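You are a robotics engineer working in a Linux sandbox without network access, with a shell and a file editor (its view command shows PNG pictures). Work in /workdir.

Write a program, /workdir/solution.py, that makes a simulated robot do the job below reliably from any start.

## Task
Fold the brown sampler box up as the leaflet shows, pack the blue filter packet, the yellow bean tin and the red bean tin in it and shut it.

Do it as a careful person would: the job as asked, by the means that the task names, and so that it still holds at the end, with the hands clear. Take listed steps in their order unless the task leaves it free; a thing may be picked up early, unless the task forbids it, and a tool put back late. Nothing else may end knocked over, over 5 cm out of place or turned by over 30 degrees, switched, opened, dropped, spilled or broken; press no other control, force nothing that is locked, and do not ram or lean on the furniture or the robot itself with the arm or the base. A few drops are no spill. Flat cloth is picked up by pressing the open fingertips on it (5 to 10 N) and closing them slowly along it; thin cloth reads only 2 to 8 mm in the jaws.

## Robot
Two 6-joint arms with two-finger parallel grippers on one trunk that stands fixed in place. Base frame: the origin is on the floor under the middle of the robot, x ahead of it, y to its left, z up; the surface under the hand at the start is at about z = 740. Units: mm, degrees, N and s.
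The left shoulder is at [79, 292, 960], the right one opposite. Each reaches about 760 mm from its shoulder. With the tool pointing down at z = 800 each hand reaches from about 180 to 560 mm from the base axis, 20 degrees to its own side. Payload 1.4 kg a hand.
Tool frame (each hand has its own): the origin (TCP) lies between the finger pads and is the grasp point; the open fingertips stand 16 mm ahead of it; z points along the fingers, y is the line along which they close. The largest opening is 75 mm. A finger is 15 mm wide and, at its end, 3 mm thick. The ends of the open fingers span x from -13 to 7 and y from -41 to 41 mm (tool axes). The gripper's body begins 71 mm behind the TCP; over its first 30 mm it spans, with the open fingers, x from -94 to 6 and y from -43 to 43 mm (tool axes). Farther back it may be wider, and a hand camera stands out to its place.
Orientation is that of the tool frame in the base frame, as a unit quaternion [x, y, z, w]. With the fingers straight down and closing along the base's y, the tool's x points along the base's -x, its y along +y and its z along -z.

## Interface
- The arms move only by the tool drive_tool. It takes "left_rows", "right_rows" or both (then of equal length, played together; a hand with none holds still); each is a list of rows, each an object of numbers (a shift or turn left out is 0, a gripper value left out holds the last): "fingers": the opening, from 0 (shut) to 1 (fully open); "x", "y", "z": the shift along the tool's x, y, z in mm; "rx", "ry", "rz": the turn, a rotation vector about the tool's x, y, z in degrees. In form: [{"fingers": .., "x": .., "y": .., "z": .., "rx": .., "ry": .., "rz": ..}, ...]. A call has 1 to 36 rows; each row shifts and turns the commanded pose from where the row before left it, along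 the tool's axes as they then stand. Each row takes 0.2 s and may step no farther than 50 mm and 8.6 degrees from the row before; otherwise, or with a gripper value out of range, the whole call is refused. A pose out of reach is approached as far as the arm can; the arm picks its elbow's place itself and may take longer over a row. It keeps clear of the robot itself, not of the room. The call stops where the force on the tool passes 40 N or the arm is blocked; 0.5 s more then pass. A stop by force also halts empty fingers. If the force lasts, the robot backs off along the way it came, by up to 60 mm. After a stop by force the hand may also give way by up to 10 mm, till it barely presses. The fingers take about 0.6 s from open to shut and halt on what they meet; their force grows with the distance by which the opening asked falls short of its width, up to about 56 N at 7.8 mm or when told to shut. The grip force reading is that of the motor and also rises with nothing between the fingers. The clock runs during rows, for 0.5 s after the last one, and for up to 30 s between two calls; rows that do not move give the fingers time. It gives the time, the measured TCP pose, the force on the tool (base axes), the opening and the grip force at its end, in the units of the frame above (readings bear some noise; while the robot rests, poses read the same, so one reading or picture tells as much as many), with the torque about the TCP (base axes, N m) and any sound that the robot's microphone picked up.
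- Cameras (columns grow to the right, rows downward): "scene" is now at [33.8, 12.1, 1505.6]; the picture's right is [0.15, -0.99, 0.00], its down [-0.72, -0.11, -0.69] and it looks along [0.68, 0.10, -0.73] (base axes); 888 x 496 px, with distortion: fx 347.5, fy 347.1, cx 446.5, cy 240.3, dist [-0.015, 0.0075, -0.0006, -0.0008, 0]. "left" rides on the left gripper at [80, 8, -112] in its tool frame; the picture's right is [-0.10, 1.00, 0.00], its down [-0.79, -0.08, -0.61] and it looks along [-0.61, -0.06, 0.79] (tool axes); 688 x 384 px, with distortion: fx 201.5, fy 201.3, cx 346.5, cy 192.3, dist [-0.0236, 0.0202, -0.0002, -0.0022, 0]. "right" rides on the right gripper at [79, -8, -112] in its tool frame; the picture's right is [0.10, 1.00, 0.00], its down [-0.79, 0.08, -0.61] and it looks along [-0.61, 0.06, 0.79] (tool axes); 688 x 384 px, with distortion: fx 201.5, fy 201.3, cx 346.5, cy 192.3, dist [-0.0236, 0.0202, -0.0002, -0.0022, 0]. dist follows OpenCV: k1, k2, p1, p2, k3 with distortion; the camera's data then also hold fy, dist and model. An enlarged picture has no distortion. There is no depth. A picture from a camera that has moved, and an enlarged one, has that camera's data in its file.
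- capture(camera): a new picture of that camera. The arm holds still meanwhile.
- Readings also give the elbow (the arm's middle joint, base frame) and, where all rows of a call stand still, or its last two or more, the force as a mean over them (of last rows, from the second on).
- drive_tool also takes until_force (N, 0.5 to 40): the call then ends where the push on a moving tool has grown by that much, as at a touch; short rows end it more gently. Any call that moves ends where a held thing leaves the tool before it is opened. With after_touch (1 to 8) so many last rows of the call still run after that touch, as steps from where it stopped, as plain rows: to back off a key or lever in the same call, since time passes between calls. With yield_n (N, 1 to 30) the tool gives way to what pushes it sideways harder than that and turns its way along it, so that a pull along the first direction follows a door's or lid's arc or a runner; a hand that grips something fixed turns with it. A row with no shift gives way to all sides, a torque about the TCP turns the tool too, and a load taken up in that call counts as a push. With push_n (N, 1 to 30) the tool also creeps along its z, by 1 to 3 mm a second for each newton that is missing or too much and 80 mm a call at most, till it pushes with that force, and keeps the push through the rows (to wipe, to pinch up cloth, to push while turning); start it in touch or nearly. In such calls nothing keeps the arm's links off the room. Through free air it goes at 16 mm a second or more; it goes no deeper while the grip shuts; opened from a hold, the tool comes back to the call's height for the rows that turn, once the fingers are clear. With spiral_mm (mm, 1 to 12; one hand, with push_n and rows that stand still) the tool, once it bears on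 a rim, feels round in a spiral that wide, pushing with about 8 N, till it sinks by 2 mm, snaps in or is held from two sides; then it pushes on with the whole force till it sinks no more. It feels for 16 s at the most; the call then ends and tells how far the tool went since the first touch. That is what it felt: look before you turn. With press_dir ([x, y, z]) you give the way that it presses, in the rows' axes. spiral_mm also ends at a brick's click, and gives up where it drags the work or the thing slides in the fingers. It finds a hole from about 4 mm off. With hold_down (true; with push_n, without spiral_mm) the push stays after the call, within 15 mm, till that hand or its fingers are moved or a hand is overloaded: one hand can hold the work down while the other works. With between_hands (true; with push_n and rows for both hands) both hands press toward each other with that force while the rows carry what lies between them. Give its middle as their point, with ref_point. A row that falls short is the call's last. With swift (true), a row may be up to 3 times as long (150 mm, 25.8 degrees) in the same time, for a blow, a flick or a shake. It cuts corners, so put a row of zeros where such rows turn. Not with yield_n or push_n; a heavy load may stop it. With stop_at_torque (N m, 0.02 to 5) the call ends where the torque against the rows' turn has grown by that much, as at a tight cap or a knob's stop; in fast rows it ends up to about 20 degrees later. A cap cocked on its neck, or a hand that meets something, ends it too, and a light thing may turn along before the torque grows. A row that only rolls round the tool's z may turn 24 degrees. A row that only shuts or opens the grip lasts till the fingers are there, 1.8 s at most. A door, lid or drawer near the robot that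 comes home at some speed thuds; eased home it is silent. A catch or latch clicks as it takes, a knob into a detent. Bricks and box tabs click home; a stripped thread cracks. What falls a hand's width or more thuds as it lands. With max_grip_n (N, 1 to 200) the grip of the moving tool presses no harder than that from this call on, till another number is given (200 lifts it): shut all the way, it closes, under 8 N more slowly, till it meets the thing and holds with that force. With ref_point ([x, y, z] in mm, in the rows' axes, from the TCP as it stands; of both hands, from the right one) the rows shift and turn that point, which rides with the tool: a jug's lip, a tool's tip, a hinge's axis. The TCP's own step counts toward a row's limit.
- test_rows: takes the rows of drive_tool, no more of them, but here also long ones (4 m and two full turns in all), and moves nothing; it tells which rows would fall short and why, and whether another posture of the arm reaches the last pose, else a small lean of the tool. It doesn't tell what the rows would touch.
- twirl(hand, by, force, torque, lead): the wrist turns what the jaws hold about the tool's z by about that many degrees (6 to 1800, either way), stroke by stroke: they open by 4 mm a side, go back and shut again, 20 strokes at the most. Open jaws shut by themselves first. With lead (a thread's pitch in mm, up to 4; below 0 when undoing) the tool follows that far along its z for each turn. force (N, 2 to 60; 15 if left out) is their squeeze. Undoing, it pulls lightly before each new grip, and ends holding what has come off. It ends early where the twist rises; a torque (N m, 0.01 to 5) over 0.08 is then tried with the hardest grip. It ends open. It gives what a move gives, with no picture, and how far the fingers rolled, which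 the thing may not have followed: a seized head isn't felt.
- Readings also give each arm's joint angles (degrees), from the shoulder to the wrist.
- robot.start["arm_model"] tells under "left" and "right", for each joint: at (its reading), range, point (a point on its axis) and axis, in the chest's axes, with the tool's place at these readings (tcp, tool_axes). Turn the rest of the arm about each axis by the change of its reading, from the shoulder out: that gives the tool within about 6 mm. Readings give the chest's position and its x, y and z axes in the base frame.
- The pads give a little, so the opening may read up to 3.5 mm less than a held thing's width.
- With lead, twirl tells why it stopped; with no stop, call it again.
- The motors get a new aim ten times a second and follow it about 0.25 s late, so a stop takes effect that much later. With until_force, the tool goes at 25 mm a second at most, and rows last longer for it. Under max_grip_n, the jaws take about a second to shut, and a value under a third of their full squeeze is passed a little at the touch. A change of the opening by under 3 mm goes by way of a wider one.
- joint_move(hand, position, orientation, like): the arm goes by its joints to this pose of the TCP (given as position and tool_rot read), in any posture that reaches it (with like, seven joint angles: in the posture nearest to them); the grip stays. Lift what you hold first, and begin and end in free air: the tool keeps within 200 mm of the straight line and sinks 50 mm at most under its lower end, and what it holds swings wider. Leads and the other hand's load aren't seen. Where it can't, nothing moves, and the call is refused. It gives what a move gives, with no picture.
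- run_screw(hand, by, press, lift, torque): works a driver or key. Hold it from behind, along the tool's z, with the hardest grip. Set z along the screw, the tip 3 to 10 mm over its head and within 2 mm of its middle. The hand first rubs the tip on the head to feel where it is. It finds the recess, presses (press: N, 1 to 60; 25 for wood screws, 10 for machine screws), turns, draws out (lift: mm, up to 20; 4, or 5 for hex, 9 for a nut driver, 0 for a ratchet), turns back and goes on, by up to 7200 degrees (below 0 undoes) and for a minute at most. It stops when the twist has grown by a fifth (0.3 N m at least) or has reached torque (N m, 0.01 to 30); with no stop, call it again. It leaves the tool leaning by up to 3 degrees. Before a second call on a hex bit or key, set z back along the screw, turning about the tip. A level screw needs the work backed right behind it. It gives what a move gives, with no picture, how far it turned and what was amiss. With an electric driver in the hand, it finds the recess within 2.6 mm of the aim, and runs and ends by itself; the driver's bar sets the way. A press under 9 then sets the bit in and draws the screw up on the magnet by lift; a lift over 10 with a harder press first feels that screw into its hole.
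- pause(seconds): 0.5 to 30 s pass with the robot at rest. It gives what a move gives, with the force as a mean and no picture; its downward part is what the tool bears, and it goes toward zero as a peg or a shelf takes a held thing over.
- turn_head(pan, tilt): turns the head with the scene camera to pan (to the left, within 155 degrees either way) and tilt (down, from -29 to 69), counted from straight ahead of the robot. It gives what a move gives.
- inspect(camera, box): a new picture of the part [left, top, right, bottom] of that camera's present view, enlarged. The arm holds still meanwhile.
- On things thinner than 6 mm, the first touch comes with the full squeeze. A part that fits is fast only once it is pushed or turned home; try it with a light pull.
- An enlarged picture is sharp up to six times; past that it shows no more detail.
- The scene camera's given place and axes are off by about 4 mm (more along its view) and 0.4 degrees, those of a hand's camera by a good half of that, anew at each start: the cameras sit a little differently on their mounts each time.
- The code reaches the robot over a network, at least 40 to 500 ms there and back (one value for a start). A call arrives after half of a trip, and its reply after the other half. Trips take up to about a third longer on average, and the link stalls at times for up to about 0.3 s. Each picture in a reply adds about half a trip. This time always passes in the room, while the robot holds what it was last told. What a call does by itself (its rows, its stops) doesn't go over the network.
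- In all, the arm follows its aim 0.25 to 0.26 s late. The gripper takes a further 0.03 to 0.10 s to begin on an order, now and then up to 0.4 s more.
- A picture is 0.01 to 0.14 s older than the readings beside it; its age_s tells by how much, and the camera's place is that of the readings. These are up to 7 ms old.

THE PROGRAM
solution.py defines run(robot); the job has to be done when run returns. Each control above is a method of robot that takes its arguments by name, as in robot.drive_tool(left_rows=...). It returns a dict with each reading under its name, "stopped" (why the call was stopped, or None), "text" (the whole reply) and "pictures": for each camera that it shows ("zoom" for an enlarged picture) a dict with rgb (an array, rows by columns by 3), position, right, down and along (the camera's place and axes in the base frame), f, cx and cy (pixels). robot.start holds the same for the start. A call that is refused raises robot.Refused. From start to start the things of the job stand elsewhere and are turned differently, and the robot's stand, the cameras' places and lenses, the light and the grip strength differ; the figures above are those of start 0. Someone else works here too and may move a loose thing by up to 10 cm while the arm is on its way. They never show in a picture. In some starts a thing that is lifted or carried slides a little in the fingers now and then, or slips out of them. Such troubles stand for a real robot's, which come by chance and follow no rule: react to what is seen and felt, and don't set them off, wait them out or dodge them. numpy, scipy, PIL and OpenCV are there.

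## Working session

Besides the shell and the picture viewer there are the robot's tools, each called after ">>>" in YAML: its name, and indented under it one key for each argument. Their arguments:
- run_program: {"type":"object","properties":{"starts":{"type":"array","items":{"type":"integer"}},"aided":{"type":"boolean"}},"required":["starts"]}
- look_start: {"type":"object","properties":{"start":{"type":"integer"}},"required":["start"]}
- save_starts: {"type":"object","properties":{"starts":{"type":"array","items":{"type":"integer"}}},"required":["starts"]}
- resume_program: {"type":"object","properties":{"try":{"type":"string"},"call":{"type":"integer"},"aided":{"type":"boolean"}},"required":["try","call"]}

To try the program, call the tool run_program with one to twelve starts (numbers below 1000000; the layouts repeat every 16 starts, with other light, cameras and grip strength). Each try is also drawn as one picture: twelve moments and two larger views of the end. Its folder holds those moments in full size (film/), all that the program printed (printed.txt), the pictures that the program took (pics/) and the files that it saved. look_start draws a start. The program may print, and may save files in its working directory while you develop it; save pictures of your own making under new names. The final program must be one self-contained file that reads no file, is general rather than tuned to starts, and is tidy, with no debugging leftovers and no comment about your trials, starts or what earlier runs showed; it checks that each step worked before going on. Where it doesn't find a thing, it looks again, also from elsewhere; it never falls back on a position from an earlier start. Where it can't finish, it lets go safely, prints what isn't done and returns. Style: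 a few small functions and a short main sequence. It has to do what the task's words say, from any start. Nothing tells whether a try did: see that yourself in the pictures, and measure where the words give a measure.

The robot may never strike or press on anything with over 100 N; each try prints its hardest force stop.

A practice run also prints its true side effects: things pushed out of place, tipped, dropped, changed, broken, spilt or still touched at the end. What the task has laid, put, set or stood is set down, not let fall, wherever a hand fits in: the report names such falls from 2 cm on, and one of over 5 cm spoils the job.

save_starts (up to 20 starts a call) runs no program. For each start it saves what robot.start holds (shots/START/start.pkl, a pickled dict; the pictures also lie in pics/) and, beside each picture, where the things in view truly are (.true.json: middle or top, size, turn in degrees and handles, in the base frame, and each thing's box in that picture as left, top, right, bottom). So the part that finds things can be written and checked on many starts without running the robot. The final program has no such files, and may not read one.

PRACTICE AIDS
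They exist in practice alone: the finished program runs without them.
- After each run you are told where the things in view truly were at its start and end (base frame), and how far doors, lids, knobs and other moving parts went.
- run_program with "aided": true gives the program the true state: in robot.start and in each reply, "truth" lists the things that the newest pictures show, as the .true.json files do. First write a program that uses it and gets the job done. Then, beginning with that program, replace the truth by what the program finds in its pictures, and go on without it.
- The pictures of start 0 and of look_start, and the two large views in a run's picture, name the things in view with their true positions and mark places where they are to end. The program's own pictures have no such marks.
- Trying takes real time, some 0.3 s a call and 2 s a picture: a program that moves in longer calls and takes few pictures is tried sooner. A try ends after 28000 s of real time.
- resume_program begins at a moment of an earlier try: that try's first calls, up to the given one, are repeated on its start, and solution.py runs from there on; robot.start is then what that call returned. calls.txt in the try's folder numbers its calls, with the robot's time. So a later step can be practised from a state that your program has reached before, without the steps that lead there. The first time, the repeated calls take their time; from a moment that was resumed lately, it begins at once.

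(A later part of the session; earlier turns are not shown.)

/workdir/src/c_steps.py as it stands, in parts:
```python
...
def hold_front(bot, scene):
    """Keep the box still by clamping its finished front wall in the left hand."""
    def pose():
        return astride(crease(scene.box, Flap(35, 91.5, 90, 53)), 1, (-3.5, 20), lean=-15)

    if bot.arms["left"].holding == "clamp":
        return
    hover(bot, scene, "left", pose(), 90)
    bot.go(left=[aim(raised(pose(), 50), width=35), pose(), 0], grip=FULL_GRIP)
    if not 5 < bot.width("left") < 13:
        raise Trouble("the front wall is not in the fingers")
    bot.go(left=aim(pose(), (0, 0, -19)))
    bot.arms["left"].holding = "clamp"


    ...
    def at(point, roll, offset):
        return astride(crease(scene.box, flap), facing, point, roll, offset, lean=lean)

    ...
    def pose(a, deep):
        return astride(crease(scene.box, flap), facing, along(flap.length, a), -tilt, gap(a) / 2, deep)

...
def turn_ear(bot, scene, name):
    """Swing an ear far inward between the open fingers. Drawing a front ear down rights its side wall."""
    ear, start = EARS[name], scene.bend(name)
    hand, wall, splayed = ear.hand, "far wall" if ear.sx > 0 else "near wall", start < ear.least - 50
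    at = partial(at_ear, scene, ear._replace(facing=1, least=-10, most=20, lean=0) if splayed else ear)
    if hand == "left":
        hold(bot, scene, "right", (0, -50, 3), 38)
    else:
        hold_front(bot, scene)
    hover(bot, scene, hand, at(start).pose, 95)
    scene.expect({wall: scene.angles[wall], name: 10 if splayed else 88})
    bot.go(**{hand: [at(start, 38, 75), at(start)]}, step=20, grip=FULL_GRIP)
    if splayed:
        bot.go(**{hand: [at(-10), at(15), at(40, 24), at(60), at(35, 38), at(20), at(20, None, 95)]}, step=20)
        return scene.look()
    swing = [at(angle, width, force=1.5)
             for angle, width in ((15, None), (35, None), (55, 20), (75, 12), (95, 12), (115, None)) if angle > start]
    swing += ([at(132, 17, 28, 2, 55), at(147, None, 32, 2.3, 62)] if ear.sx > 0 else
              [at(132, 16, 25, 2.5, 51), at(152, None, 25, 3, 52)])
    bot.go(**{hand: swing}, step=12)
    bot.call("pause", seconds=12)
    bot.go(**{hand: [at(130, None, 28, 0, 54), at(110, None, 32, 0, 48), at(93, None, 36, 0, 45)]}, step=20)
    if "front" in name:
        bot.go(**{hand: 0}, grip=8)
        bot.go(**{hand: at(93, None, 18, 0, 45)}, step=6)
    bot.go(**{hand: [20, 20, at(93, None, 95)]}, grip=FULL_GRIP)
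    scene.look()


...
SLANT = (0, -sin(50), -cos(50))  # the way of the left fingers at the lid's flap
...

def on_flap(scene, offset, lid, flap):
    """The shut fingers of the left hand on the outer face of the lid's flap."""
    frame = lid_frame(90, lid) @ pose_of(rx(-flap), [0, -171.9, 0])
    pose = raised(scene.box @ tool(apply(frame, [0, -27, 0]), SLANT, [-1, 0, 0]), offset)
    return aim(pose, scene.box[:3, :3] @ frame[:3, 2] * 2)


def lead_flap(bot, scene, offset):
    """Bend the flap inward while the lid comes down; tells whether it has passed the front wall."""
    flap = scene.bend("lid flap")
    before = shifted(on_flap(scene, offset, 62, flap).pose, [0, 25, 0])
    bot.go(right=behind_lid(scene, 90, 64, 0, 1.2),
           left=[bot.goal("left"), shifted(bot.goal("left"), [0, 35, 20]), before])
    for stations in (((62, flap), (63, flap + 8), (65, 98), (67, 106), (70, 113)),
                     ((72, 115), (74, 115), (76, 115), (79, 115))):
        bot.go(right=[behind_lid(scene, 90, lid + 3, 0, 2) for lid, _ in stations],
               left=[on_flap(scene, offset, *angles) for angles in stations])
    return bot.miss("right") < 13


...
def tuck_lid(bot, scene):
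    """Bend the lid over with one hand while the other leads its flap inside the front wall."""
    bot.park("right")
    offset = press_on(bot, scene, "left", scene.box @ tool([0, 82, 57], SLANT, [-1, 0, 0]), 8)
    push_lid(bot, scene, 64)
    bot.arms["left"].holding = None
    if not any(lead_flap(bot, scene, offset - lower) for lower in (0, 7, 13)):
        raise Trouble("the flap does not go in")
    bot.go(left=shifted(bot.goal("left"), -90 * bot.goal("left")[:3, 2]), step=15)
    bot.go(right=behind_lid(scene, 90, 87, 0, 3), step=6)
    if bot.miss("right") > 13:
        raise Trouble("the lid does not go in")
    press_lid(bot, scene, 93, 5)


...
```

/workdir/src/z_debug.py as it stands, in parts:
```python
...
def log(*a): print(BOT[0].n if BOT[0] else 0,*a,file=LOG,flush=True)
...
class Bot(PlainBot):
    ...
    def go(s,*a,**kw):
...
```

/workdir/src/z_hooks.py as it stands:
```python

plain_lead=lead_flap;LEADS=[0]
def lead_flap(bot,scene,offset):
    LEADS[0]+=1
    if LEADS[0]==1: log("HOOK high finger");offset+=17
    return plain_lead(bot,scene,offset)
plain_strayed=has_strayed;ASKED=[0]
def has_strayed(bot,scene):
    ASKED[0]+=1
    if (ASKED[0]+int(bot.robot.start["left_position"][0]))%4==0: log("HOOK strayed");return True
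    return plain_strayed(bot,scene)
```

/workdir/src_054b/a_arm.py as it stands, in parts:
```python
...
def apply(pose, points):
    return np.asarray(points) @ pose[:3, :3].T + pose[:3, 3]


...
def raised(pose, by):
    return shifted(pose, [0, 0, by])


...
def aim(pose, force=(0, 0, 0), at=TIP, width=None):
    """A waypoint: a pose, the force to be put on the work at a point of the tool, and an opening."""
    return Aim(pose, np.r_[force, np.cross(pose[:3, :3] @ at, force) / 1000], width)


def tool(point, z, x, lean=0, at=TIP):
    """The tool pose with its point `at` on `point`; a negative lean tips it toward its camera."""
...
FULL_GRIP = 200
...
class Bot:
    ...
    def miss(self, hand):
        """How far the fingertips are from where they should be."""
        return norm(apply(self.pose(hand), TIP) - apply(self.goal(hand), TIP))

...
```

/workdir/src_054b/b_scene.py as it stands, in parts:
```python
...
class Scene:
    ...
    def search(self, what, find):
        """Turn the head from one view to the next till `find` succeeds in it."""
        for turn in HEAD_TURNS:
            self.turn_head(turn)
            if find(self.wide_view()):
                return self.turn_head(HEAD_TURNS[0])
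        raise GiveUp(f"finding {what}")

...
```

```bash
cd /workdir; sed -n '/STEP shutting the lid 0/,$p' runs/058_start112/log.txt | grep -v "press_on:6" | sed 's/SEE.*| q/SEE q/' | cut -c1-125 | sed -n '6,30p'; for f in runs/057*/log.txt; do echo -n "${f:9:8} "; grep "lead_flap:8\|tuck_lid:[0-9]* r" $f | sed 's/.*:[0-9]* \([lr]\) tip.* e \(\[[^]]*\]\).* F \(\[[^]]*\]\).*/\1\2\3/' | tr -s ' ' | tr '\n' ' '; echo; done
```

```text
634    .push_lid:8 r tip [ -1.1  36.  122. ] e [-1.1  1.2  2.5] 0.9 F [1 1 2] w 0.0 g 42.9
634 HOOK high finger
635    .lead_flap:4 l tip [ -1.  101.  124.9] e [-0.8 -1.7  0.3] 0.6 F [ 1  0 -2] w 0.0 g 39.6
635    .lead_flap:4 r tip [ -1.1  36.  121.7] e [-1.1  1.2  2.2] 0.8 F [0 0 2] w 0.0 g 43.0
636     PEEK B=90 L=59 flap=78 nwi=90 fwi=93
637    .lead_flap:8 l tip [-0.8 68.7 97.4] e [-0.8  0.1  0.9] 0.2 F [-1  3  0] w 0.0 g 39.4
637    .lead_flap:8 r tip [-1.9 37.8 96.5] e [-1.9 -5.8 -2. ] 1.3 F [-6 -7  0] w 0.0 g 42.9
638     PEEK B=86 L=74 flap=91 nwi=90 fwi=93
639    .lead_flap:8 l tip [-0.3 69.7 83.8] e [-0.3 -1.  12.6] 2.0 F [ 0  8 10] w 0.0 g 39.6
639    .lead_flap:8 r tip [-0.7 40.6 86. ] e [-0.7 -8.2  9.8] 0.6 F [-2 -8 14] w 0.0 g 43.6
640     PEEK B=86 L=79 flap=90 nwi=90 fwi=93
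641    .tuck_lid:9 l tip [ -1.  139.5 129.9] e [-1.  -0.1  0.8] 0.7 F [ 1  1 -1] w 0.0 g 39.4
642     PEEK B=90 L=75 flap=95 nwi=90 fwi=93
643    .tuck_lid:10 r tip [ 0.6 44.8 87.8] e [ 0.6 -5.4 24.3] 1.2 F [ 2 -7 25] w 0.0 g 43.2
643 TROUBLE the lid does not go in
644    .withdraw:8 r tip [ -1.5  39.8 130.9] e [-1.5 -2.2 -1.5] 0.9 F [4 3 1] w 0.0 g 43.3
646    .withdraw:8 l tip [ -2.4 160.6 187.8] e [-2.4 -2.  -0.5] 0.4 F [ 0  0 -2] w 0.0 g 39.5
649   SEE q 0.47 true L 40 | [418.3  25. ] -1 moved [-3.7 -0.5 -0.2] err [ 0.1 -0.2 -1. ]
649 STEP shutting the lid 1 t 1193 real 2206 cpu 89
651    .press_on:5 l tip [ 0.1 81.4 63.7] e [ 0.1 -0.6  0.7] 0.3 F [1 0 2] w 0.0 g 39.2
658    .press_on:7 l tip [ 1.1 82.1 49.3] e [1.1 0.1 0.2] 0.6 F [ 1 -1  6] w 0.0 g 39.6
659    .travel:3 r tip [-162.4 -507.4  257.9] e [-0.4 -0.4 -0.7] 0.2 F [-1  1 -1] w 0.0 g 43.1
661   LOC q 0.46 moved 0.3 err [-0.  -1.4 -1.2]
662    .push_lid:7 r tip [  -1.7 -172.3  186.3] e [-1.7 -0.6  1.4] 0.1 F [-1  0  1] w 0.0 g 43.6
663    .push_lid:8 r tip [ -1.2  34.1 117.3] e [-1.2 -0.7 -2.2] 0.6 F [-5 -6 -1] w 0.0 g 42.8
start100 l[-0. -0. -0.6][-3 2 1] r[-1. -2.1 1.3][-1 -1 1] l[ 0.2 -1.4 1.3][0 1 1] r[-2.1 -3.6 -0.5][-4 -4 2] r[-0.6 -2.3 -2. ][-1 -1 2] 
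start101 l[-0.6 -0.1 0.5][-4 1 1] r[-1.2 -1.5 0.5][ 0 -1 2] l[-0.6 -0.9 1. ][-3 2 2] r[-1.2 -2.4 -0.1][ 0 -1 2] r[-0.8 -2.3 -1.6][0 0 2] 
start102 l[0.6 0.5 0.6][1 2 0] r[-2.8 -1.2 0.9][ 0 -1 4] l[ 0.3 -0.7 0.8][-1 2 1] r[-2.9 -2.7 -1. ][ 0 -1 3] r[-1.8 -2.3 -1.7][1 0 3] 
start104 
start105 l[-1.1 -0.4 1.6][0 1 0] r[-2. -1.8 0.9][-4 -4 2] l[-0.1 -0.9 1.3][-2 2 1] r[-1.3 -2.5 1.1][-1 -2 3] r[-1. -2. -1.6][-4 -2 1] 
start106 l[-1. 0.2 0.7][0 2 1] r[-0.7 -2.5 1.6][ 1 -2 3] l[-0.6 -0.2 1. ][-3 0 2] r[-0.5 -3.2 0.7][ 0 -2 2] r[-0.3 -1.8 -1.2][-1 0 2] 
start107 l[0.5 0. 0.5][-1 2 1] r[-0.9 -0.9 2. ][ 0 -1 2] l[ 0.1 -1.3 2. ][-1 1 2] r[-1.6 -1.7 0.7][2 0 2] r[-1.4 -2.1 -4. ][-7 -4 1] 
start108 l[-0.8 0.1 -0.6][-1 1 1] r[-0.7 -0.8 1.7][2 0 3] l[ 0.5 -1.3 0.4][0 1 3] r[-2.3 -3.2 -1.7][-5 -5 0] r[-0.5 -2.5 -1.9][-2 -1 2] 
start96/ l[-0.5 1.3 -0. ][-1 2 3] r[-1.3 -1.3 0.5][ 0 -1 2] l[ 0.1 -0.2 1.4][0 1 1] r[-1.3 -2.3 0.4][ 1 -1 1] r[-1.2 -2.2 -1.5][-1 0 2] 
start97/ l[0.1 0.1 0.5][-2 2 2] r[-1.9 -1.8 -1.3][-5 -4 1] l[ 0.6 -1.1 2.5][0 1 1] r[-1.8 -2.4 1. ][-1 -1 2] r[-0. -1.5 -1.8][1 1 2] 
start98/ l[-0.9 0.1 -0. ][1 2 0] r[-0.6 -2.4 0.1][0 0 1] l[-0.1 -1. 0.8][-1 2 1] r[-0.9 -3.7 -0.5][-1 -3 2] r[-0.8 -2.8 -1.3][1 0 2] 
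start99/ l[ 0.2 1.2 -0. ][0 3 2] r[-2.1 -2.7 1.1][-3 -4 2] l[ 0.1 -0.1 0.7][0 0 1] r[-1.6 -3.6 -0.1][-2 -4 2] r[-0.7 -3.1 -0.8][-1 0 3] 
```

```bash
cd /workdir; for f in runs/058_start120 runs/057_start104 runs/057_start108; do grep -B5 -A3 "TEXT..'stopped in row [46] (left" $f/log.txt | grep -v "^--" | cut -c1-120 | grep -v "TROUBLE\|LOC"; echo; done | head -44
```

```text
270    .pinch:13 l tip [-44.6 170.6  -2.4] e [ 0.4 -0.1  1.2] 0.3 F [-1  0  2] w 74.9 g 0.0
271    .pinch:13 l tip [-44.8 170.7  -3.1] e [ 0.2 -0.   2.4] 0.2 F [0 1 4] w 74.9 g 0.0
272    .pinch:13 l tip [-44.8 170.   -2.7] e [ 0.2 -0.7  4.9] 0.1 F [-2  2  7] w 74.8 g 0.1
273    .pinch:13 l tip [-42.3 169.4  -1.2] e [ 2.7 -1.3  1.5] 0.7 F [ 2 -2 22] w 74.8 g 0.1
274    .pinch:14 l tip [-42.7 170.4  -1.3] e [ 2.3 -0.3  1.4] 0.4 F [ 3  0 22] w 65.1 g 8.7
275   TEXT ['stopped in row 6 (left hand): the force on the tool passed its limit at 46 N (the readings are from after t
275    .pinch:23 l tip [-34.9 162.6  16.6] e [0. 0. 0.] 0.0 F [-4  5  2] w 56.3 g 2.4
276    .withdraw:8 l tip [-35.5 144.7  78.3] e [ 0.3 -1.3 -3.3] 7.8 F [ 4 -4 -1] w 67.7 g 0.0
485    .travel:3 r tip [  81.3 -268.3  107.8] e [-0.7 -0.3 -2.2] 0.3 F [ 0  0 -1] w 28.2 g 0.0
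488   SEE F=89 T=81 I=99 nw=88 nfe=82 nbe=86 nwi=88 fw=91 ffe=86 fbe=95 fwi=94 | q 0.65 true  | [437.5  14.3] 1 moved [ 
488 STEP folding the lid flap 0 t 883 real 1714 cpu 76
488 HOOK strayed
491   TEXT ['stopped in row 4 (left hand): the force on the tool passed its limit at 44 N (the readings are from after t
491    .hold_front:8 l tip [35.4 70.5 55.1] e [0. 0. 0.] 0.0 F [ 1 -1  5] w 34.5 g 0.1
492    .withdraw:8 l tip [ 24.9  75.9 119.8] e [-2.6  3.1 -4.2] 2.0 F [ 0  0 -2] w 74.3 g 0.0

289    .pinch:13 l tip [-44.7 171.2  -2.5] e [0.3 0.4 1.1] 0.2 F [0 0 1] w 74.9 g 0.0
290    .pinch:13 l tip [-44.6 171.1  -3.2] e [0.4 0.3 2.4] 0.2 F [0 0 3] w 74.8 g 0.0
291    .pinch:13 l tip [-44.6 170.5  -2.9] e [ 0.4 -0.3  4.6] 0.2 F [-1  1  6] w 74.8 g 0.0
292    .pinch:13 l tip [-42.1 169.3  -1.6] e [ 2.9 -1.5  1.3] 0.8 F [ 2 -3 22] w 74.8 g 0.0
293    .pinch:14 l tip [-43.  171.1  -1.8] e [2.  0.3 1.1] 0.2 F [ 1  3 21] w 64.8 g 10.4
294   TEXT ['stopped in row 6 (left hand): the force on the tool passed its limit at 46 N (the readings are from after t
294    .pinch:23 l tip [-37.9 164.8  17.9] e [0. 0. 0.] 0.0 F [-3  5  4] w 61.2 g 0.1
295    .withdraw:8 l tip [-39.2 147.1  76.8] e [-0.6 -0.8 -5.9] 7.9 F [ 3 -1 -1] w 72.2 g 0.0

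249    .pinch:13 l tip [-46.  173.8  -2.5] e [-1.   1.2  1. ] 0.3 F [0 0 1] w 75.1 g 0.1
250    .pinch:13 l tip [-45.9 173.6  -4.1] e [-0.9  1.   1.4] 0.3 F [-3  2  3] w 75.1 g 0.1
251    .pinch:13 l tip [-46.3 173.5  -4.1] e [-1.3  0.8  3.5] 0.3 F [-3  1  5] w 74.9 g 0.0
252    .pinch:13 l tip [-43.  173.1  -2.8] e [2.  0.5 1.2] 0.6 F [ 1 -1 24] w 74.9 g 0.1
253    .pinch:14 l tip [-43.6 172.2  -2.2] e [ 1.4 -0.5  1.9] 0.4 F [ 2 -1 24] w 66.7 g 10.6
254   TEXT ['stopped in row 6 (left hand): the force on the tool passed its limit at 40 N (the readings are from after t
254    .pinch:23 l tip [-41.4 166.   18.1] e [0. 0. 0.] 0.0 F [-8  9  8] w 57.4 g 0.1
255    .withdraw:8 l tip [-44.2 148.7  75.5] e [-2.2 -0.1 -7.2] 7.9 F [ 1 -1  0] w 68.6 g 0.1
```

```bash
cd /workdir; grep -A12 "^488   SEE" runs/058_start120/log.txt | sed 's/SEE.*| q/SEE q/' | cut -c1-130; grep -h "LOC" runs/056*/log.txt runs/058*/log.txt | python3 -c "
import sys,re
import numpy as np
E=[]
for l in sys.stdin:
    v=[float(x) for x in re.findall(r'-?[\d.]+',l.split('err')[1])];q=float(l.split()[3])
    E.append([q,np.hypot(*v[:2]),abs(v[2])])
E=np.array(E);print(len(E),np.percentile(E[:,1],[50,90,99,100]),E[E[:,1]>4.5].round(2).tolist())
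"
```

```text
488   SEE q 0.65 true  | [437.5  14.3] 1 moved [ 1.1 -0.3 -0.1] err [-0.2 -0.9 -0.7]
488 STEP folding the lid flap 0 t 883 real 1714 cpu 76
488 HOOK strayed
490   LOC q 0.63 moved 0.1 err [-0.2 -0.9 -0.7]
491   TEXT ['stopped in row 4 (left hand): the force on the tool passed its limit at 44 N (the readings are from after the stop); 
491    .hold_front:8 l tip [35.4 70.5 55.1] e [0. 0. 0.] 0.0 F [ 1 -1  5] w 34.5 g 0.1
491 TROUBLE stopped in row 4 (left hand): the force on the tool passed its limit at 44 N (the readings are from after the stop); t
492    .withdraw:8 l tip [ 24.9  75.9 119.8] e [-2.6  3.1 -4.2] 2.0 F [ 0  0 -2] w 74.3 g 0.0
495   SEE q 0.59 true  | [437.8  33.1] 2 moved [-2.7 -2.1  0.9] err [ 0.1 -1.1 -0.8]
496   GOOD blu True 330 [532. 272.  71.] err [-1.7 -0.2] 1 z 749
496   GOOD yel True 330 [437. 273.   0.] err [-2.7 -1.2] -0 z 750
496   GOOD red True 330 [347. 272.   0.] err [-2.7 -2.2] 0 z 750
496 STEP folding the lid flap 1 t 893 real 1734 cpu 78
835 [0.94339811 2.28035085 3.39996995 4.3       ] []
```

```bash
cd /workdir; python3 - <<'E'
p='src/c_steps.py';s=open(p).read()
def rep(a,b):
    global s
    assert s.count(a)==1,(a,s.count(a));s=s.replace(a,b)
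rep('bot.go(left=[aim(raised(pose(), 50), width=35), pose(), 0], grip=FULL_GRIP)','bot.go(left=[35, raised(pose(), 50), pose(), 0], grip=FULL_GRIP)')
rep('[at(start, 38, 75), at(start)]','[38, at(start, None, 75), at(start)]')
rep('''def on_flap(scene, offset, lid, flap):
    """The shut fingers of the left hand on the outer face of the lid's flap."""''','''def on_flap(scene, shift, lid, flap):
    """The shut fingers of the left hand on the outer face of the lid's flap."""''')
rep('''    pose = raised(scene.box @ tool(apply(frame, [0, -27, 0]), SLANT, [-1, 0, 0]), offset)
''','''    pose = scene.box @ tool(apply(frame, [0, -27, 0]) + shift, SLANT, [-1, 0, 0])
''')
rep('def lead_flap(bot, scene, offset):','def lead_flap(bot, scene, shift):')
rep('on_flap(scene, offset, 62, flap)','on_flap(scene, shift, 62, flap)')
rep('on_flap(scene, offset, *angles)','on_flap(scene, shift, *angles)')
rep('return bot.miss("right") < 13','return bot.miss("right") < 9.5')
rep('lead_flap(bot, scene, offset - lower) for lower in (0, 7, 13))','lead_flap(bot, scene, (0, -more, offset - more)) for more in (0, 7, 12))')
open(p,'w').write(s)
open('src/z_hooks.py','w').write('''
plain_lead=lead_flap;LEADS=[0]
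def lead_flap(bot,scene,shift):
    LEADS[0]+=1
    if LEADS[0]==1: log("HOOK high finger");shift=np.add(shift,[0,0,19])
    return plain_lead(bot,scene,shift)
''')
E
for f in runs/056*/log.txt; do grep -q "HOOK high" $f || grep "tuck_lid:9 r" $f | tail -1; done | cat - <(for f in runs/057*/log.txt; do grep "lead_flap:8 r" $f | tail -1; done) <(for f in runs/058*/log.txt; do grep "lead_flap:8 r" $f | tail -1; done) | python3 -c "
import sys,re,numpy as np
print([round(float(np.linalg.norm([float(x) for x in re.search(r' e \[([^]]*)\]',l)[1].split()])),1) for l in sys.stdin])"; cat src/b_model.py | wc -l; wc -l src/[abc]_*.py
```

```text
[3.7, 2.5, 2.9, 3.4, 5.2, 3.8, 2.8, 4.7, 2.5, 4.2, 2.7, 4.1, 3.0, 3.3, 2.4, 4.3, 2.7, 3.2, 3.8, 3.9, 2.5, 0.8, 2.7, 2.1, 3.1, 6.6, 1.1]
106
  395 src/a_arm.py
  106 src/b_model.py
  211 src/b_scene.py
  199 src/b_sight.py
   96 src/b_truth.py
  785 src/c_steps.py
 1792 total
```

```bash
cd /workdir; python3 mk.py; wc -l solution.py; awk 'length>120{print FNR": "length": "$0}' solution.py; python3 -m pyflakes solution.py 2>&1 | head; python3 - <<'E'
import ast,re
src=open('/workdir/solution.py').read();t=ast.parse(src)
names=[]
for n in ast.walk(t):
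    if isinstance(n,(ast.FunctionDef,ast.ClassDef)): names.append(n.name)
    if isinstance(n,ast.alias): names.append((n.asname or n.name).split('.')[0])
for n in t.body:
    if isinstance(n,ast.Assign): names+=[x.id for tg in n.targets for x in ast.walk(tg) if isinstance(x,ast.Name)]
print('unused',[n for n in set(names) if len(re.findall(r'\b'+n+r'\b',src))<2])
print('long',[(n.name,n.end_lineno-n.lineno+1) for n in ast.walk(t) if isinstance(n,ast.FunctionDef) and n.end_lineno-n.lineno>26])
E
grep -n -i "truth\|debug\|print(\|open(\|start [0-9]\|trial" solution.py; cat src/b_model.py src/b_sight.py; sed -n 1,42p src/b_scene.py
```

```text
1700 solution.py
237: 121:             count = int(max(1, np.ceil(far / step), np.ceil(angle / turn), abs(goal.wrench - last.wrench)[:3].max() / 5))
463: 123:             points, outward = np.linspace(a, b, round(1.5 * norm(b - a) ** 0.5) + 1), (b - a)[::-1] * [1, -1] / norm(b - a)
466: 121:                              if cv2.pointPolygonTest(polygon, tuple((p + q) / 2 + 1.5 * outward), False) > 0], default=0)
467: 125:                 pieces += [(number, joint, 1, [(*p, CARD, 1), (*q, CARD, 1)]), (number, joint, -1, [(*q, 0, 1), (*p, 0, 1)])]
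582: 125:             matches.append((best / np.vdot(shape, pattern), shifted(turned, pitch * np.r_[at[1] - steps, at[0] - steps, 0])))
673: 125:         return [{name: a, "wall top": 0.45 * b, "inner wall": 0.55 * b} for a in range(0, 91, 6) for b in range(20, 181, 20)]
834: 124:         return near, far, ys[(ys > 250) & (columns < np.median(columns[(ys > 150) & (ys < 280)]) - 0.2)].min(initial=ys[-1])
python3.13: No module named pyflakes
unused ['run']
long [('pinch', 30), ('job', 32)]
665:        while (trial := score(moved := angles | {name: angles[name] + sign * step})) > best:
666:            angles, best = moved, trial
692:        def score(trial):
694:            return sight.score(box, trial, mask, inner) - 0.15 * min(25, abs(trial[name] - last[name]))
1696:        print("Not done:", failure)
# ---------------------------------------------------------------- the shapes of the things

CARD = 2.8
LABEL = np.array([[(20 * cos(angle), 20 * sin(angle), 20) for angle in range(0, 360, 15)]])  # on a tin
PACKET = np.array([[(26, 36, z), (-26, 36, z), (-26, -36, z), (26, -36, z)] for z in range(0, 19, 3)])  # in slices
Panel = namedtuple("Panel", "parent crease outline")


def cut_panels():
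    """Each panel's parent, a frame on the crease between them, and its outline, all on the flat blank."""
    def panel(parent, x, y, heading, outline):
        return Panel(parent, pose_of(rz(heading), [x, y, CARD / 2]), np.array(outline, float))

    def across(parent, y, *half):
        return panel(parent, 0, y, 90 * np.sign(y), [*half, *[(-a, b) for a, b in half[::-1]]])

    panels = {"floor": across(None, 0, (86.5, 91.5), (86.5, -91.5)),
              "front wall": across("floor", 91.5, (87.6, 144.5), (87.6, 91.5)),
              "wall top": across("front wall", 144.5, (83.5, 151.5), (83.5, 144.5)),
              "inner wall": across("wall top", 151.5, (81, 201.8), (83.5, 151.5)),
              "back wall": across("floor", -91.5, (86.5, -91.5), (86.5, -144.6)),
              "lid": across("back wall", -144.6, (82.7, -144.6), (82.7, -316.5)),
              "lid flap": across("lid", -316.5, (77, -316.5), (65.5, -360.6))}
    wall = np.array([(86.5, 88.2), (139.4, 88.2), (139.4, -88.2), (86.5, -88.2)])
    ear = np.array([(89.8, 147.3), (128, 147.3), (137.7, 127.5), (137.7, 88.2), (89.8, 88.2)])
    wing = np.array([(82, -150.6), (91, -152.3), (99.7, -158), (108.7, -168), (117.7, -182), (126.7, -199.6),
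                     (126.7, -292), (82, -309.3)])
    tab = np.array([(31.5, 204.6), (63, 204.6), (64.7, 201.8), (30, 201.8)])
    for side, s in (("near", -1), ("far", 1)):
        panels[side + " wall"] = panel("floor", 86.5 * s, 0, 90 - 90 * s, wall * [s, 1])
        panels[side + " front ear"] = panel(side + " wall", 0, 88.2, 90, ear * [s, 1])
        panels[side + " back ear"] = panel(side + " wall", 0, -88.2, -90, ear * [s, -1])
        panels[side + " wing"] = panel("lid", 82 * s, 0, 90 - 90 * s, wing * [s, 1])
        panels[side + " tab"] = panel("inner wall", 0, 201.4, 90, tab * [s, 1])
    return panels


PANELS = cut_panels()
FLAT = dict.fromkeys(PANELS, 0.0)
GOODS = ("blue filter packet", "yellow bean tin", "red bean tin")


@lru_cache(1000)
def bent(name, angle):
    """What bending its crease does to a panel; the bend takes up a little of the card."""
    crease = PANELS[name].crease
    return crease @ pose_of(ry(-angle), ry(-angle) @ [-abs(angle) / 60, 0, 0]) @ inv(crease)


def panel_poses(box, angles):
    """What takes each panel from the flat blank to its place in the folded box."""
    poses = {None: box}
    for name, panel in PANELS.items():
        poses[name] = poses[panel.parent] @ bent(name, angles[name])
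    return np.array([poses[name] for name in PANELS])


def cut_rim():
    """Short pieces of the rims of all panels, running anticlockwise round each face.

    Each has its panel's number, that of the panel whose crease it lies on (or 0), its face, and its two ends.
    """
    outlines, pieces = [panel.outline.astype("f4") for panel in PANELS.values()], []
    for number, outline in enumerate(outlines):
        outline = outline[::int(np.sign(cv2.contourArea(outline, True)))]
        for a, b in zip(outline, np.roll(outline, -1, axis=0)):
            points, outward = np.linspace(a, b, round(1.5 * norm(b - a) ** 0.5) + 1), (b - a)[::-1] * [1, -1] / norm(b - a)
            for p, q in zip(points, points[1:]):
                joint = max([max(number, other) for other, polygon in enumerate(outlines)
                             if cv2.pointPolygonTest(polygon, tuple((p + q) / 2 + 1.5 * outward), False) > 0], default=0)
                pieces += [(number, joint, 1, [(*p, CARD, 1), (*q, CARD, 1)]), (number, joint, -1, [(*q, 0, 1), (*p, 0, 1)])]
    return np.array(pieces, dtype=[("panel", int), ("joint", int), ("face", int), ("ends", float, (2, 4))])


def placed(poses, rim):
    return rim["ends"] @ poses[:, :3].transpose(0, 2, 1)[rim["panel"]]


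RIM = cut_rim()
OUTLINES = np.array([np.c_[np.pad(outline, ((0, 8 - len(outline)), (0, 0)), "edge"), [CARD / 2] * 8]
                     for _, _, outline in PANELS.values()])


def panel_corners(poses):
    return OUTLINES @ poses[:, :3, :3].transpose(0, 2, 1) + poses[:, None, :3, 3]


def hidden(poses, points):
    """Which points lie behind a panel, as seen from the origin."""
    corners, normals = panel_corners(poses), poses[:, :3, 2]
    sides = np.cross(corners, np.roll(corners, -1, axis=1))
    sides *= np.sign((sides.sum(1) * corners[:, 0]).sum(1))[:, None, None]
    depths = (normals * corners[:, 0]).sum(1)[:, None]
    behind = (normals @ points.T - depths) * np.sign(depths) > 0.3
    return (behind & (sides @ points.T >= 0).all(1)).any(0)


def visible_rim(box, angles):
    """The pieces of rim that show from the origin, and for each the side on which its panel ends, or 0."""
    poses = panel_poses(box, angles)
    rim = RIM[(RIM["joint"] == 0) | (np.array([angles[name] for name in PANELS])[RIM["joint"]] * RIM["face"] < -30)]
    ends, faces = placed(poses, rim), poses[rim["panel"], :3, 2] * rim["face"][:, None]
    points, cuts = ends.mean(1), np.cross(ends[:, 1] - ends[:, 0], faces)
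    shown = (points[:, 2] > 30 + norm(points[:, :2], axis=1) / 2.5) & ~hidden(poses, points)
    return rim[shown], (np.sign((cuts * points).sum(1)) - np.sign((faces * points).sum(1)))[shown] / 2

# ---------------------------------------------------------------- pictures

def camera_pose(picture):
    u, _, v = np.linalg.svd(np.column_stack([picture["right"], picture["down"], picture["along"]]))
    return pose_of(u @ v, picture["position"])


def project(picture, points):
    """The pixels of points that are given in the camera's frame."""
    x, y = np.moveaxis(points[..., :2] / np.maximum(points[..., 2:], 1), -1, 0)
    if "dist" in picture:
        (k1, k2, p1, p2, k3), r2 = picture["dist"], np.minimum(x * x + y * y, 9)
        radial = 1 + r2 * (k1 + r2 * (k2 + r2 * k3))
        x, y = x * radial + 2 * p1 * x * y + p2 * (r2 + 2 * x * x), y * radial + p1 * (r2 + 2 * y * y) + 2 * p2 * x * y
    return np.stack([x * picture["f"] + picture["cx"], y * picture.get("fy", picture["f"]) + picture["cy"]], -1)


def sample(image, pixels):
    columns, rows = (np.atleast_2d(pixels[..., axis]).astype("f4") for axis in (0, 1))
    return cv2.remap(image, columns, rows, cv2.INTER_LINEAR)


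def filled(shape, polygons):
    image = np.zeros(shape, "f4")
    for polygon in np.round(polygons[np.isfinite(polygons[:, 0, 0])] * 8).astype("i4"):
        cv2.fillConvexPoly(image, polygon, 1, shift=3)
    return image


class Sight:
    """A picture, prepared for comparing it with the box and the goods. Panels whose angle is NaN are left out.

    Its tone tells how much more orange than the card a pixel is: wood has about 0.5, grey -0.5 and blue -1.
    Its hue is about 0 for the first two of these, above for red and below for yellow.
    """

    def __init__(self, picture, camera, card_tone):
        self.picture, self.eye, self.from_base = picture, camera[:3, 3], inv(camera)
        smooth = cv2.GaussianBlur(picture["rgb"].astype("f4"), (0, 0), 0.8)
        red, green, blue = np.moveaxis(np.log(smooth + 8), 2, 0)
        self.tone, self.hue = red - blue - float(card_tone), 0.55 * red + 0.45 * blue - green
        self.light = np.log(smooth.mean(2) + 20)
        self.known = 1 - cv2.dilate(cv2.erode((self.tone < -0.28).astype("f4"), np.ones((3, 3))), np.ones((9, 9)))
        wood = np.clip((self.tone - 0.1) / 0.3, 0, 1)
        self.card = (1 - 2 * wood) * self.known
        inland = 1 - cv2.dilate(wood, np.ones((3, 3)))
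        self.slopes = np.dstack([*(cv2.GaussianBlur(slope, (0, 0), 0.7) / 0.1 for slope in np.gradient(wood)),
                                 *(slope * inland / 0.03 for slope in np.gradient(self.light))])
        self.support = 0

    def from_above(self, image, xs, ys, z=TABLE):
        """An image of the picture's size, redrawn on a level grid."""
        grid = np.stack(np.meshgrid(xs, ys, [z], indexing="ij"), -1)[:, :, 0]
        return sample(image, project(self.picture, apply(self.from_base, grid)))

    def tone_of_blank(self, box):
        """The tone where the flat blank lies; its darker places may be hidden by the robot."""
        points = apply(self.from_base @ box, [(x, y, CARD) for x in range(-70, 71, 10) for y in range(-300, 180, 10)])
        tone, light = (sample(image, project(self.picture, points)) for image in (self.tone, self.light))
        return np.median(tone[light >= np.percentile(light, 97) - 0.3])

    def search(self, image, polygons, pose, reach, turns, pitch=3, contrast=1):
        """How well, and in which pose near this one, a shape's silhouette best covers the image's bright parts.

        With contrast 1 only the step across the silhouette's rim counts, with 0 only its area.
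        """
        def silhouette(turned):
            rays = apply(turned, polygons) - self.eye
            return (self.eye + rays * (z - self.eye[2]) / rays[..., 2:] - pose[:3, 3])[..., 1::-1] / pitch

        z, poses = pose[2, 3] + np.nanmin(polygons[..., 2]), [pose @ pose_of(rz(turn), 0) for turn in turns]
        half, steps = int(np.nanmax(np.abs([silhouette(turned) for turned in poses]))) + 15 // pitch, reach // pitch
        span = pitch * np.arange(-half - steps, half + steps + 1)
        view, matches = self.from_above(image, pose[0, 3] + span, pose[1, 3] + span, z), []
        for turned in poses:
            shape = filled((2 * half + 1,) * 2, silhouette(turned) + half)
            pattern = shape - contrast * cv2.blur(shape, (27 // pitch,) * 2)
            _, best, _, at = cv2.minMaxLoc(cv2.matchTemplate(view, pattern, cv2.TM_CCORR))
            matches.append((best / np.vdot(shape, pattern), shifted(turned, pitch * np.r_[at[1] - steps, at[0] - steps, 0])))
        return max(matches, key=lambda match: match[0])

    def find_box(self, box, angles, reach, turns):
        return self.search(self.card, panel_corners(panel_poses(np.eye(4), angles)), box, reach, turns)

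    def find_tin(self, name, place, reach):
        """Search for the pale label in a tin's coloured lid; from close by, its size tells how far off it is."""
        colour = np.clip((self.hue - np.median(self.hue)) * (3 if "red" in name else -4), 0, 1) * (self.tone > 0)
        _, place = self.search(-colour, LABEL, place, reach, [0])
        ray = apply(place, LABEL[0].mean(0)) - self.eye
        return max((self.search(-colour, LABEL, shifted(place, ray * rise / ray[2]), 6, [0], 1)
                    for rise in (range(-6, 4) if norm(ray) < 250 else [0])), key=lambda match: match[0])

    def find_packet(self, walls, place, reach):
        """Search for the packet's blue body, which these walls may hide in part."""
        in_sight = 1 - filled(self.tone.shape, project(self.picture, apply(self.from_base, walls)))
        blue = np.clip((-0.55 - self.tone) / 0.3, 0, 1) - np.clip((self.tone + 0.2) / 0.3, 0, 1) * in_sight
        for reach, turns, pitch in ((reach, range(-90, 90, 6), 3), (15, range(-9, 10, 3), 1), (4, range(-2, 3), 1)):
            match, place = self.search(blue, PACKET, place, reach, turns, pitch, 0)
        return match, place

    def pixels(self, box, angles, rim):
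        return project(self.picture, placed(panel_poses(self.from_base @ box, angles), rim))

    def edges(self, box, angles, offsets, mask, inner=0.5):
        """The visible rim, its pixels and normals, and how much of an edge lies at each offset from it.

        Where a panel's cut side shows, the rim between that side and its face counts `inner` times.
        """
        rim, sides = visible_rim(self.from_base @ box, angles)
        ends = self.pixels(box, angles, rim)
        normals = (ends[:, 1] - ends[:, 0])[:, ::-1] * [-1, 1]
        normals /= norm(normals, axis=1)[:, None] + 1e-9
        points = ends.mean(1)[:, None] + offsets[:, None] * normals[:, None]
        wood, light = np.einsum("pokc,pc->kpo", sample(self.slopes, points).reshape(*points.shape, 2), normals[:, ::-1])
        steep = np.maximum(wood * sides[:, None], 0) + abs(light)
        weights = sample(mask, ends.mean(1)).T * np.where(sides, 1, inner)[:, None]
        return rim, points, normals, (steep / (steep + 1) - 0.25) * weights

    def unexplained(self, box, angles):
        """Where the picture shows neither the robot nor a rim of the box's known panels."""
        ends = self.pixels(box, angles, visible_rim(self.from_base @ box, angles)[0])
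        return cv2.polylines(self.known.copy(), ends.round().astype("i4"), False, 0, 3)

    def score(self, box, angles, mask, inner):
        """How well the box's rims lie on edges of the picture, and its silhouette on card."""
        corners = project(self.picture, panel_corners(panel_poses(self.from_base @ box, angles)))
        return (self.edges(box, angles, np.array([-0.7, 0, 0.7]), mask, inner)[3].max(1).sum()
                + 0.015 * np.vdot(self.card, filled(self.card.shape, corners)))

    def snap(self, state, spreads, reaches):
        """The state, a function of some values with these spreads, whose rims lie best on the nearest edges."""
        def misses(values):
            return ((self.pixels(*state(values), rim).mean(1) - targets) * normals).sum(1)

        values, stiffness = np.zeros(len(spreads)), np.diag(1.0 / np.square(spreads))
        for reach in reaches:
            offsets = np.arange(-reach, reach + 0.1, 0.25 if reach < 5 else 1)
            rim, points, normals, strength = self.edges(*state(values), offsets, self.known)
            targets, weights = points[np.arange(len(rim)), strength.argmax(1)], np.maximum(strength.max(1), 0)
            miss, change = misses(values), 0 * values
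            slopes = np.column_stack([(misses(values + step) - miss) / 0.01 for step in 0.01 * np.eye(len(values))])
            for width in max(0.5, reach / 6) * np.array([6, 3, 2, 1, 1, 1]):
                weighted = slopes.T * weights / (1 + ((miss + slopes @ change) / width) ** 2)
                change = -np.linalg.solve(weighted @ slopes + stiffness, weighted @ miss + stiffness @ values)
            values = values + change
        self.support = ((abs(miss) < 1) & (weights > 0.1)).sum() / max(100, sample(self.known, targets).sum())
        return state(values)


# ---------------------------------------------------------------- reading the box's state

def varied(box, angles, names):
    """The box's state as a function of its shift and turn on the table and of changes of the named angles."""
    return lambda values: (box @ pose_of(rz(values[2]), [*values[:2], 0]),
                           angles | {name: angles[name] + change for name, change in zip(names, values[3:])})


def climb(score, angles, names, steps):
    """The nearby angles with the best score, sought along each named one with ever shorter steps."""
    best = score(angles)
    for step, name, sign in product(steps, names, (1, -1)):
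        while (trial := score(moved := angles | {name: angles[name] + sign * step})) > best:
            angles, best = moved, trial
    return angles


def guesses(name):
    """Angles that a panel and those which move with it may have after it was worked on."""
    if name == "front wall":
        return [{name: a, "wall top": 0.45 * b, "inner wall": 0.55 * b} for a in range(0, 91, 6) for b in range(20, 181, 20)]
    if name == "inner wall":
        return [{"wall top": 0.2 * a, name: 0.8 * a} for a in range(0, 45, 2)]
    if name == "lid":
        return [{"back wall": a, name: b} for a in range(0, 91, 10) for b in range(0, 91, 10)]
    return [{name: a} for a in np.arange(-60 if "ear" in name else 0, 110, 2)]


def unknown(names):
    """The angles that are not known once the named panels have been worked on."""
    return {key: np.nan for name in names for key in guesses(name)[0]}


def track(sight, box, last, names, reach, turn):
    """How well the box shows, its pose and its angles, given its likely state and the panels to read, parents first."""
    angles, loose = last | unknown(names), list(unknown(names))
    match, box = sight.find_box(box, angles, reach, np.arange(-turn, turn + 1, 1.5))
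    box, _ = sight.snap(varied(box, angles, []), [10, 10, 3], (6, 4, 2.5))
    for name in names:
        def score(trial):
            inner = 0 if name in ("far wall", "far wing") else 0.5  # their two rims may lie on the same edge
            return sight.score(box, trial, mask, inner) - 0.15 * min(25, abs(trial[name] - last[name]))

        mask, choices = sight.unexplained(box, angles), guesses(name)
        angles = max((angles | guess for guess in choices), key=score)
        if len(choices[0]) > 1:
            angles = climb(score, angles, choices[0], (5, 5, 2.5, 2.5, 1))
    box, angles = sight.snap(varied(box, angles, loose), [3, 3, 1] + [3] * len(loose), (2.5, 1.5))
    return min(match, sight.support), box, angles

# ---------------------------------------------------------------- calibrating the arms on the blank

ERROR_SPREAD = np.array([1, 1.5, 1.5, 3, 2, 2, 20, 20, 15, 2.3, 2.3, 2.3, 0.25, 0.25, 0.25])


def hand_camera(arm, picture, error=None):
    """Where a hand's camera really was."""
    error = arm.error if error is None else error
    return arm.true_pose(camera_pose(picture) @ inv(arm.mount), error=error) @ twist(error[9:]) @ arm.mount


def viewpoints(arm, middle, far):
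    """Varied poses in free air over the table, short of `far`."""
    chance = np.random.default_rng(1)
    for _ in range(5000):
        point = middle + [-50, 10 + 60 * arm.side, 120] + chance.uniform(-1, 1, 3) * [80, 100, 50]
        heading = np.degrees(np.arctan2(*(point - arm.base)[1::-1]))
        pitch, swing, roll = chance.uniform([-40, -45, -100], [10, 45, 100])
        pose = pose_of(rz(heading) @ ry(pitch) @ rx(swing) @ ry(180) @ rz(roll), point)
        if arm.room(pose) > 10 and apply(pose, [WRIST, CAMERA])[:, 0].max() < far and apart(pose, arm.sent)[1] < 110:
            yield pose


def calibrate(arm, pictures, box):
    """Fit the arm's errors to its camera's pictures of the flat blank; gives the card's tone there, or None."""
    def misses(error):
        return np.r_[np.ravel([untwist(arm.mount @ inv(camera) @ hand_camera(arm, picture, error) @ inv(arm.mount))
                               * [1, 1, 1, 5, 5, 5] / 0.8 for picture, camera in views]), error / ERROR_SPREAD]

    for reach in (60, 21, 6):
        tone = np.median([Sight(picture, hand_camera(arm, picture), 0).tone_of_blank(box) for picture in pictures])
        views = []
        for picture in pictures:
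            sight = Sight(picture, hand_camera(arm, picture), tone)
            _, found = sight.find_box(box, FLAT, reach, np.arange(-4, 5) * reach / 24)
            found, _ = sight.snap(lambda values: (found @ twist(values), FLAT), [30, 30, 30, 5, 5, 5],
                                  np.geomspace(reach / 4 + 3, 2, 5))
            if sight.support > 0.5:
                views.append((picture, box @ inv(sight.from_base @ found)))
        arm.error = least_squares(misses, arm.error, loss="soft_l1", f_scale=2, max_nfev=12).x
    shifts = norm(misses(arm.error)[:-15].reshape(-1, 6)[:, :3], axis=1)
    return tone if (shifts < 5).sum() >= 6 else None
```

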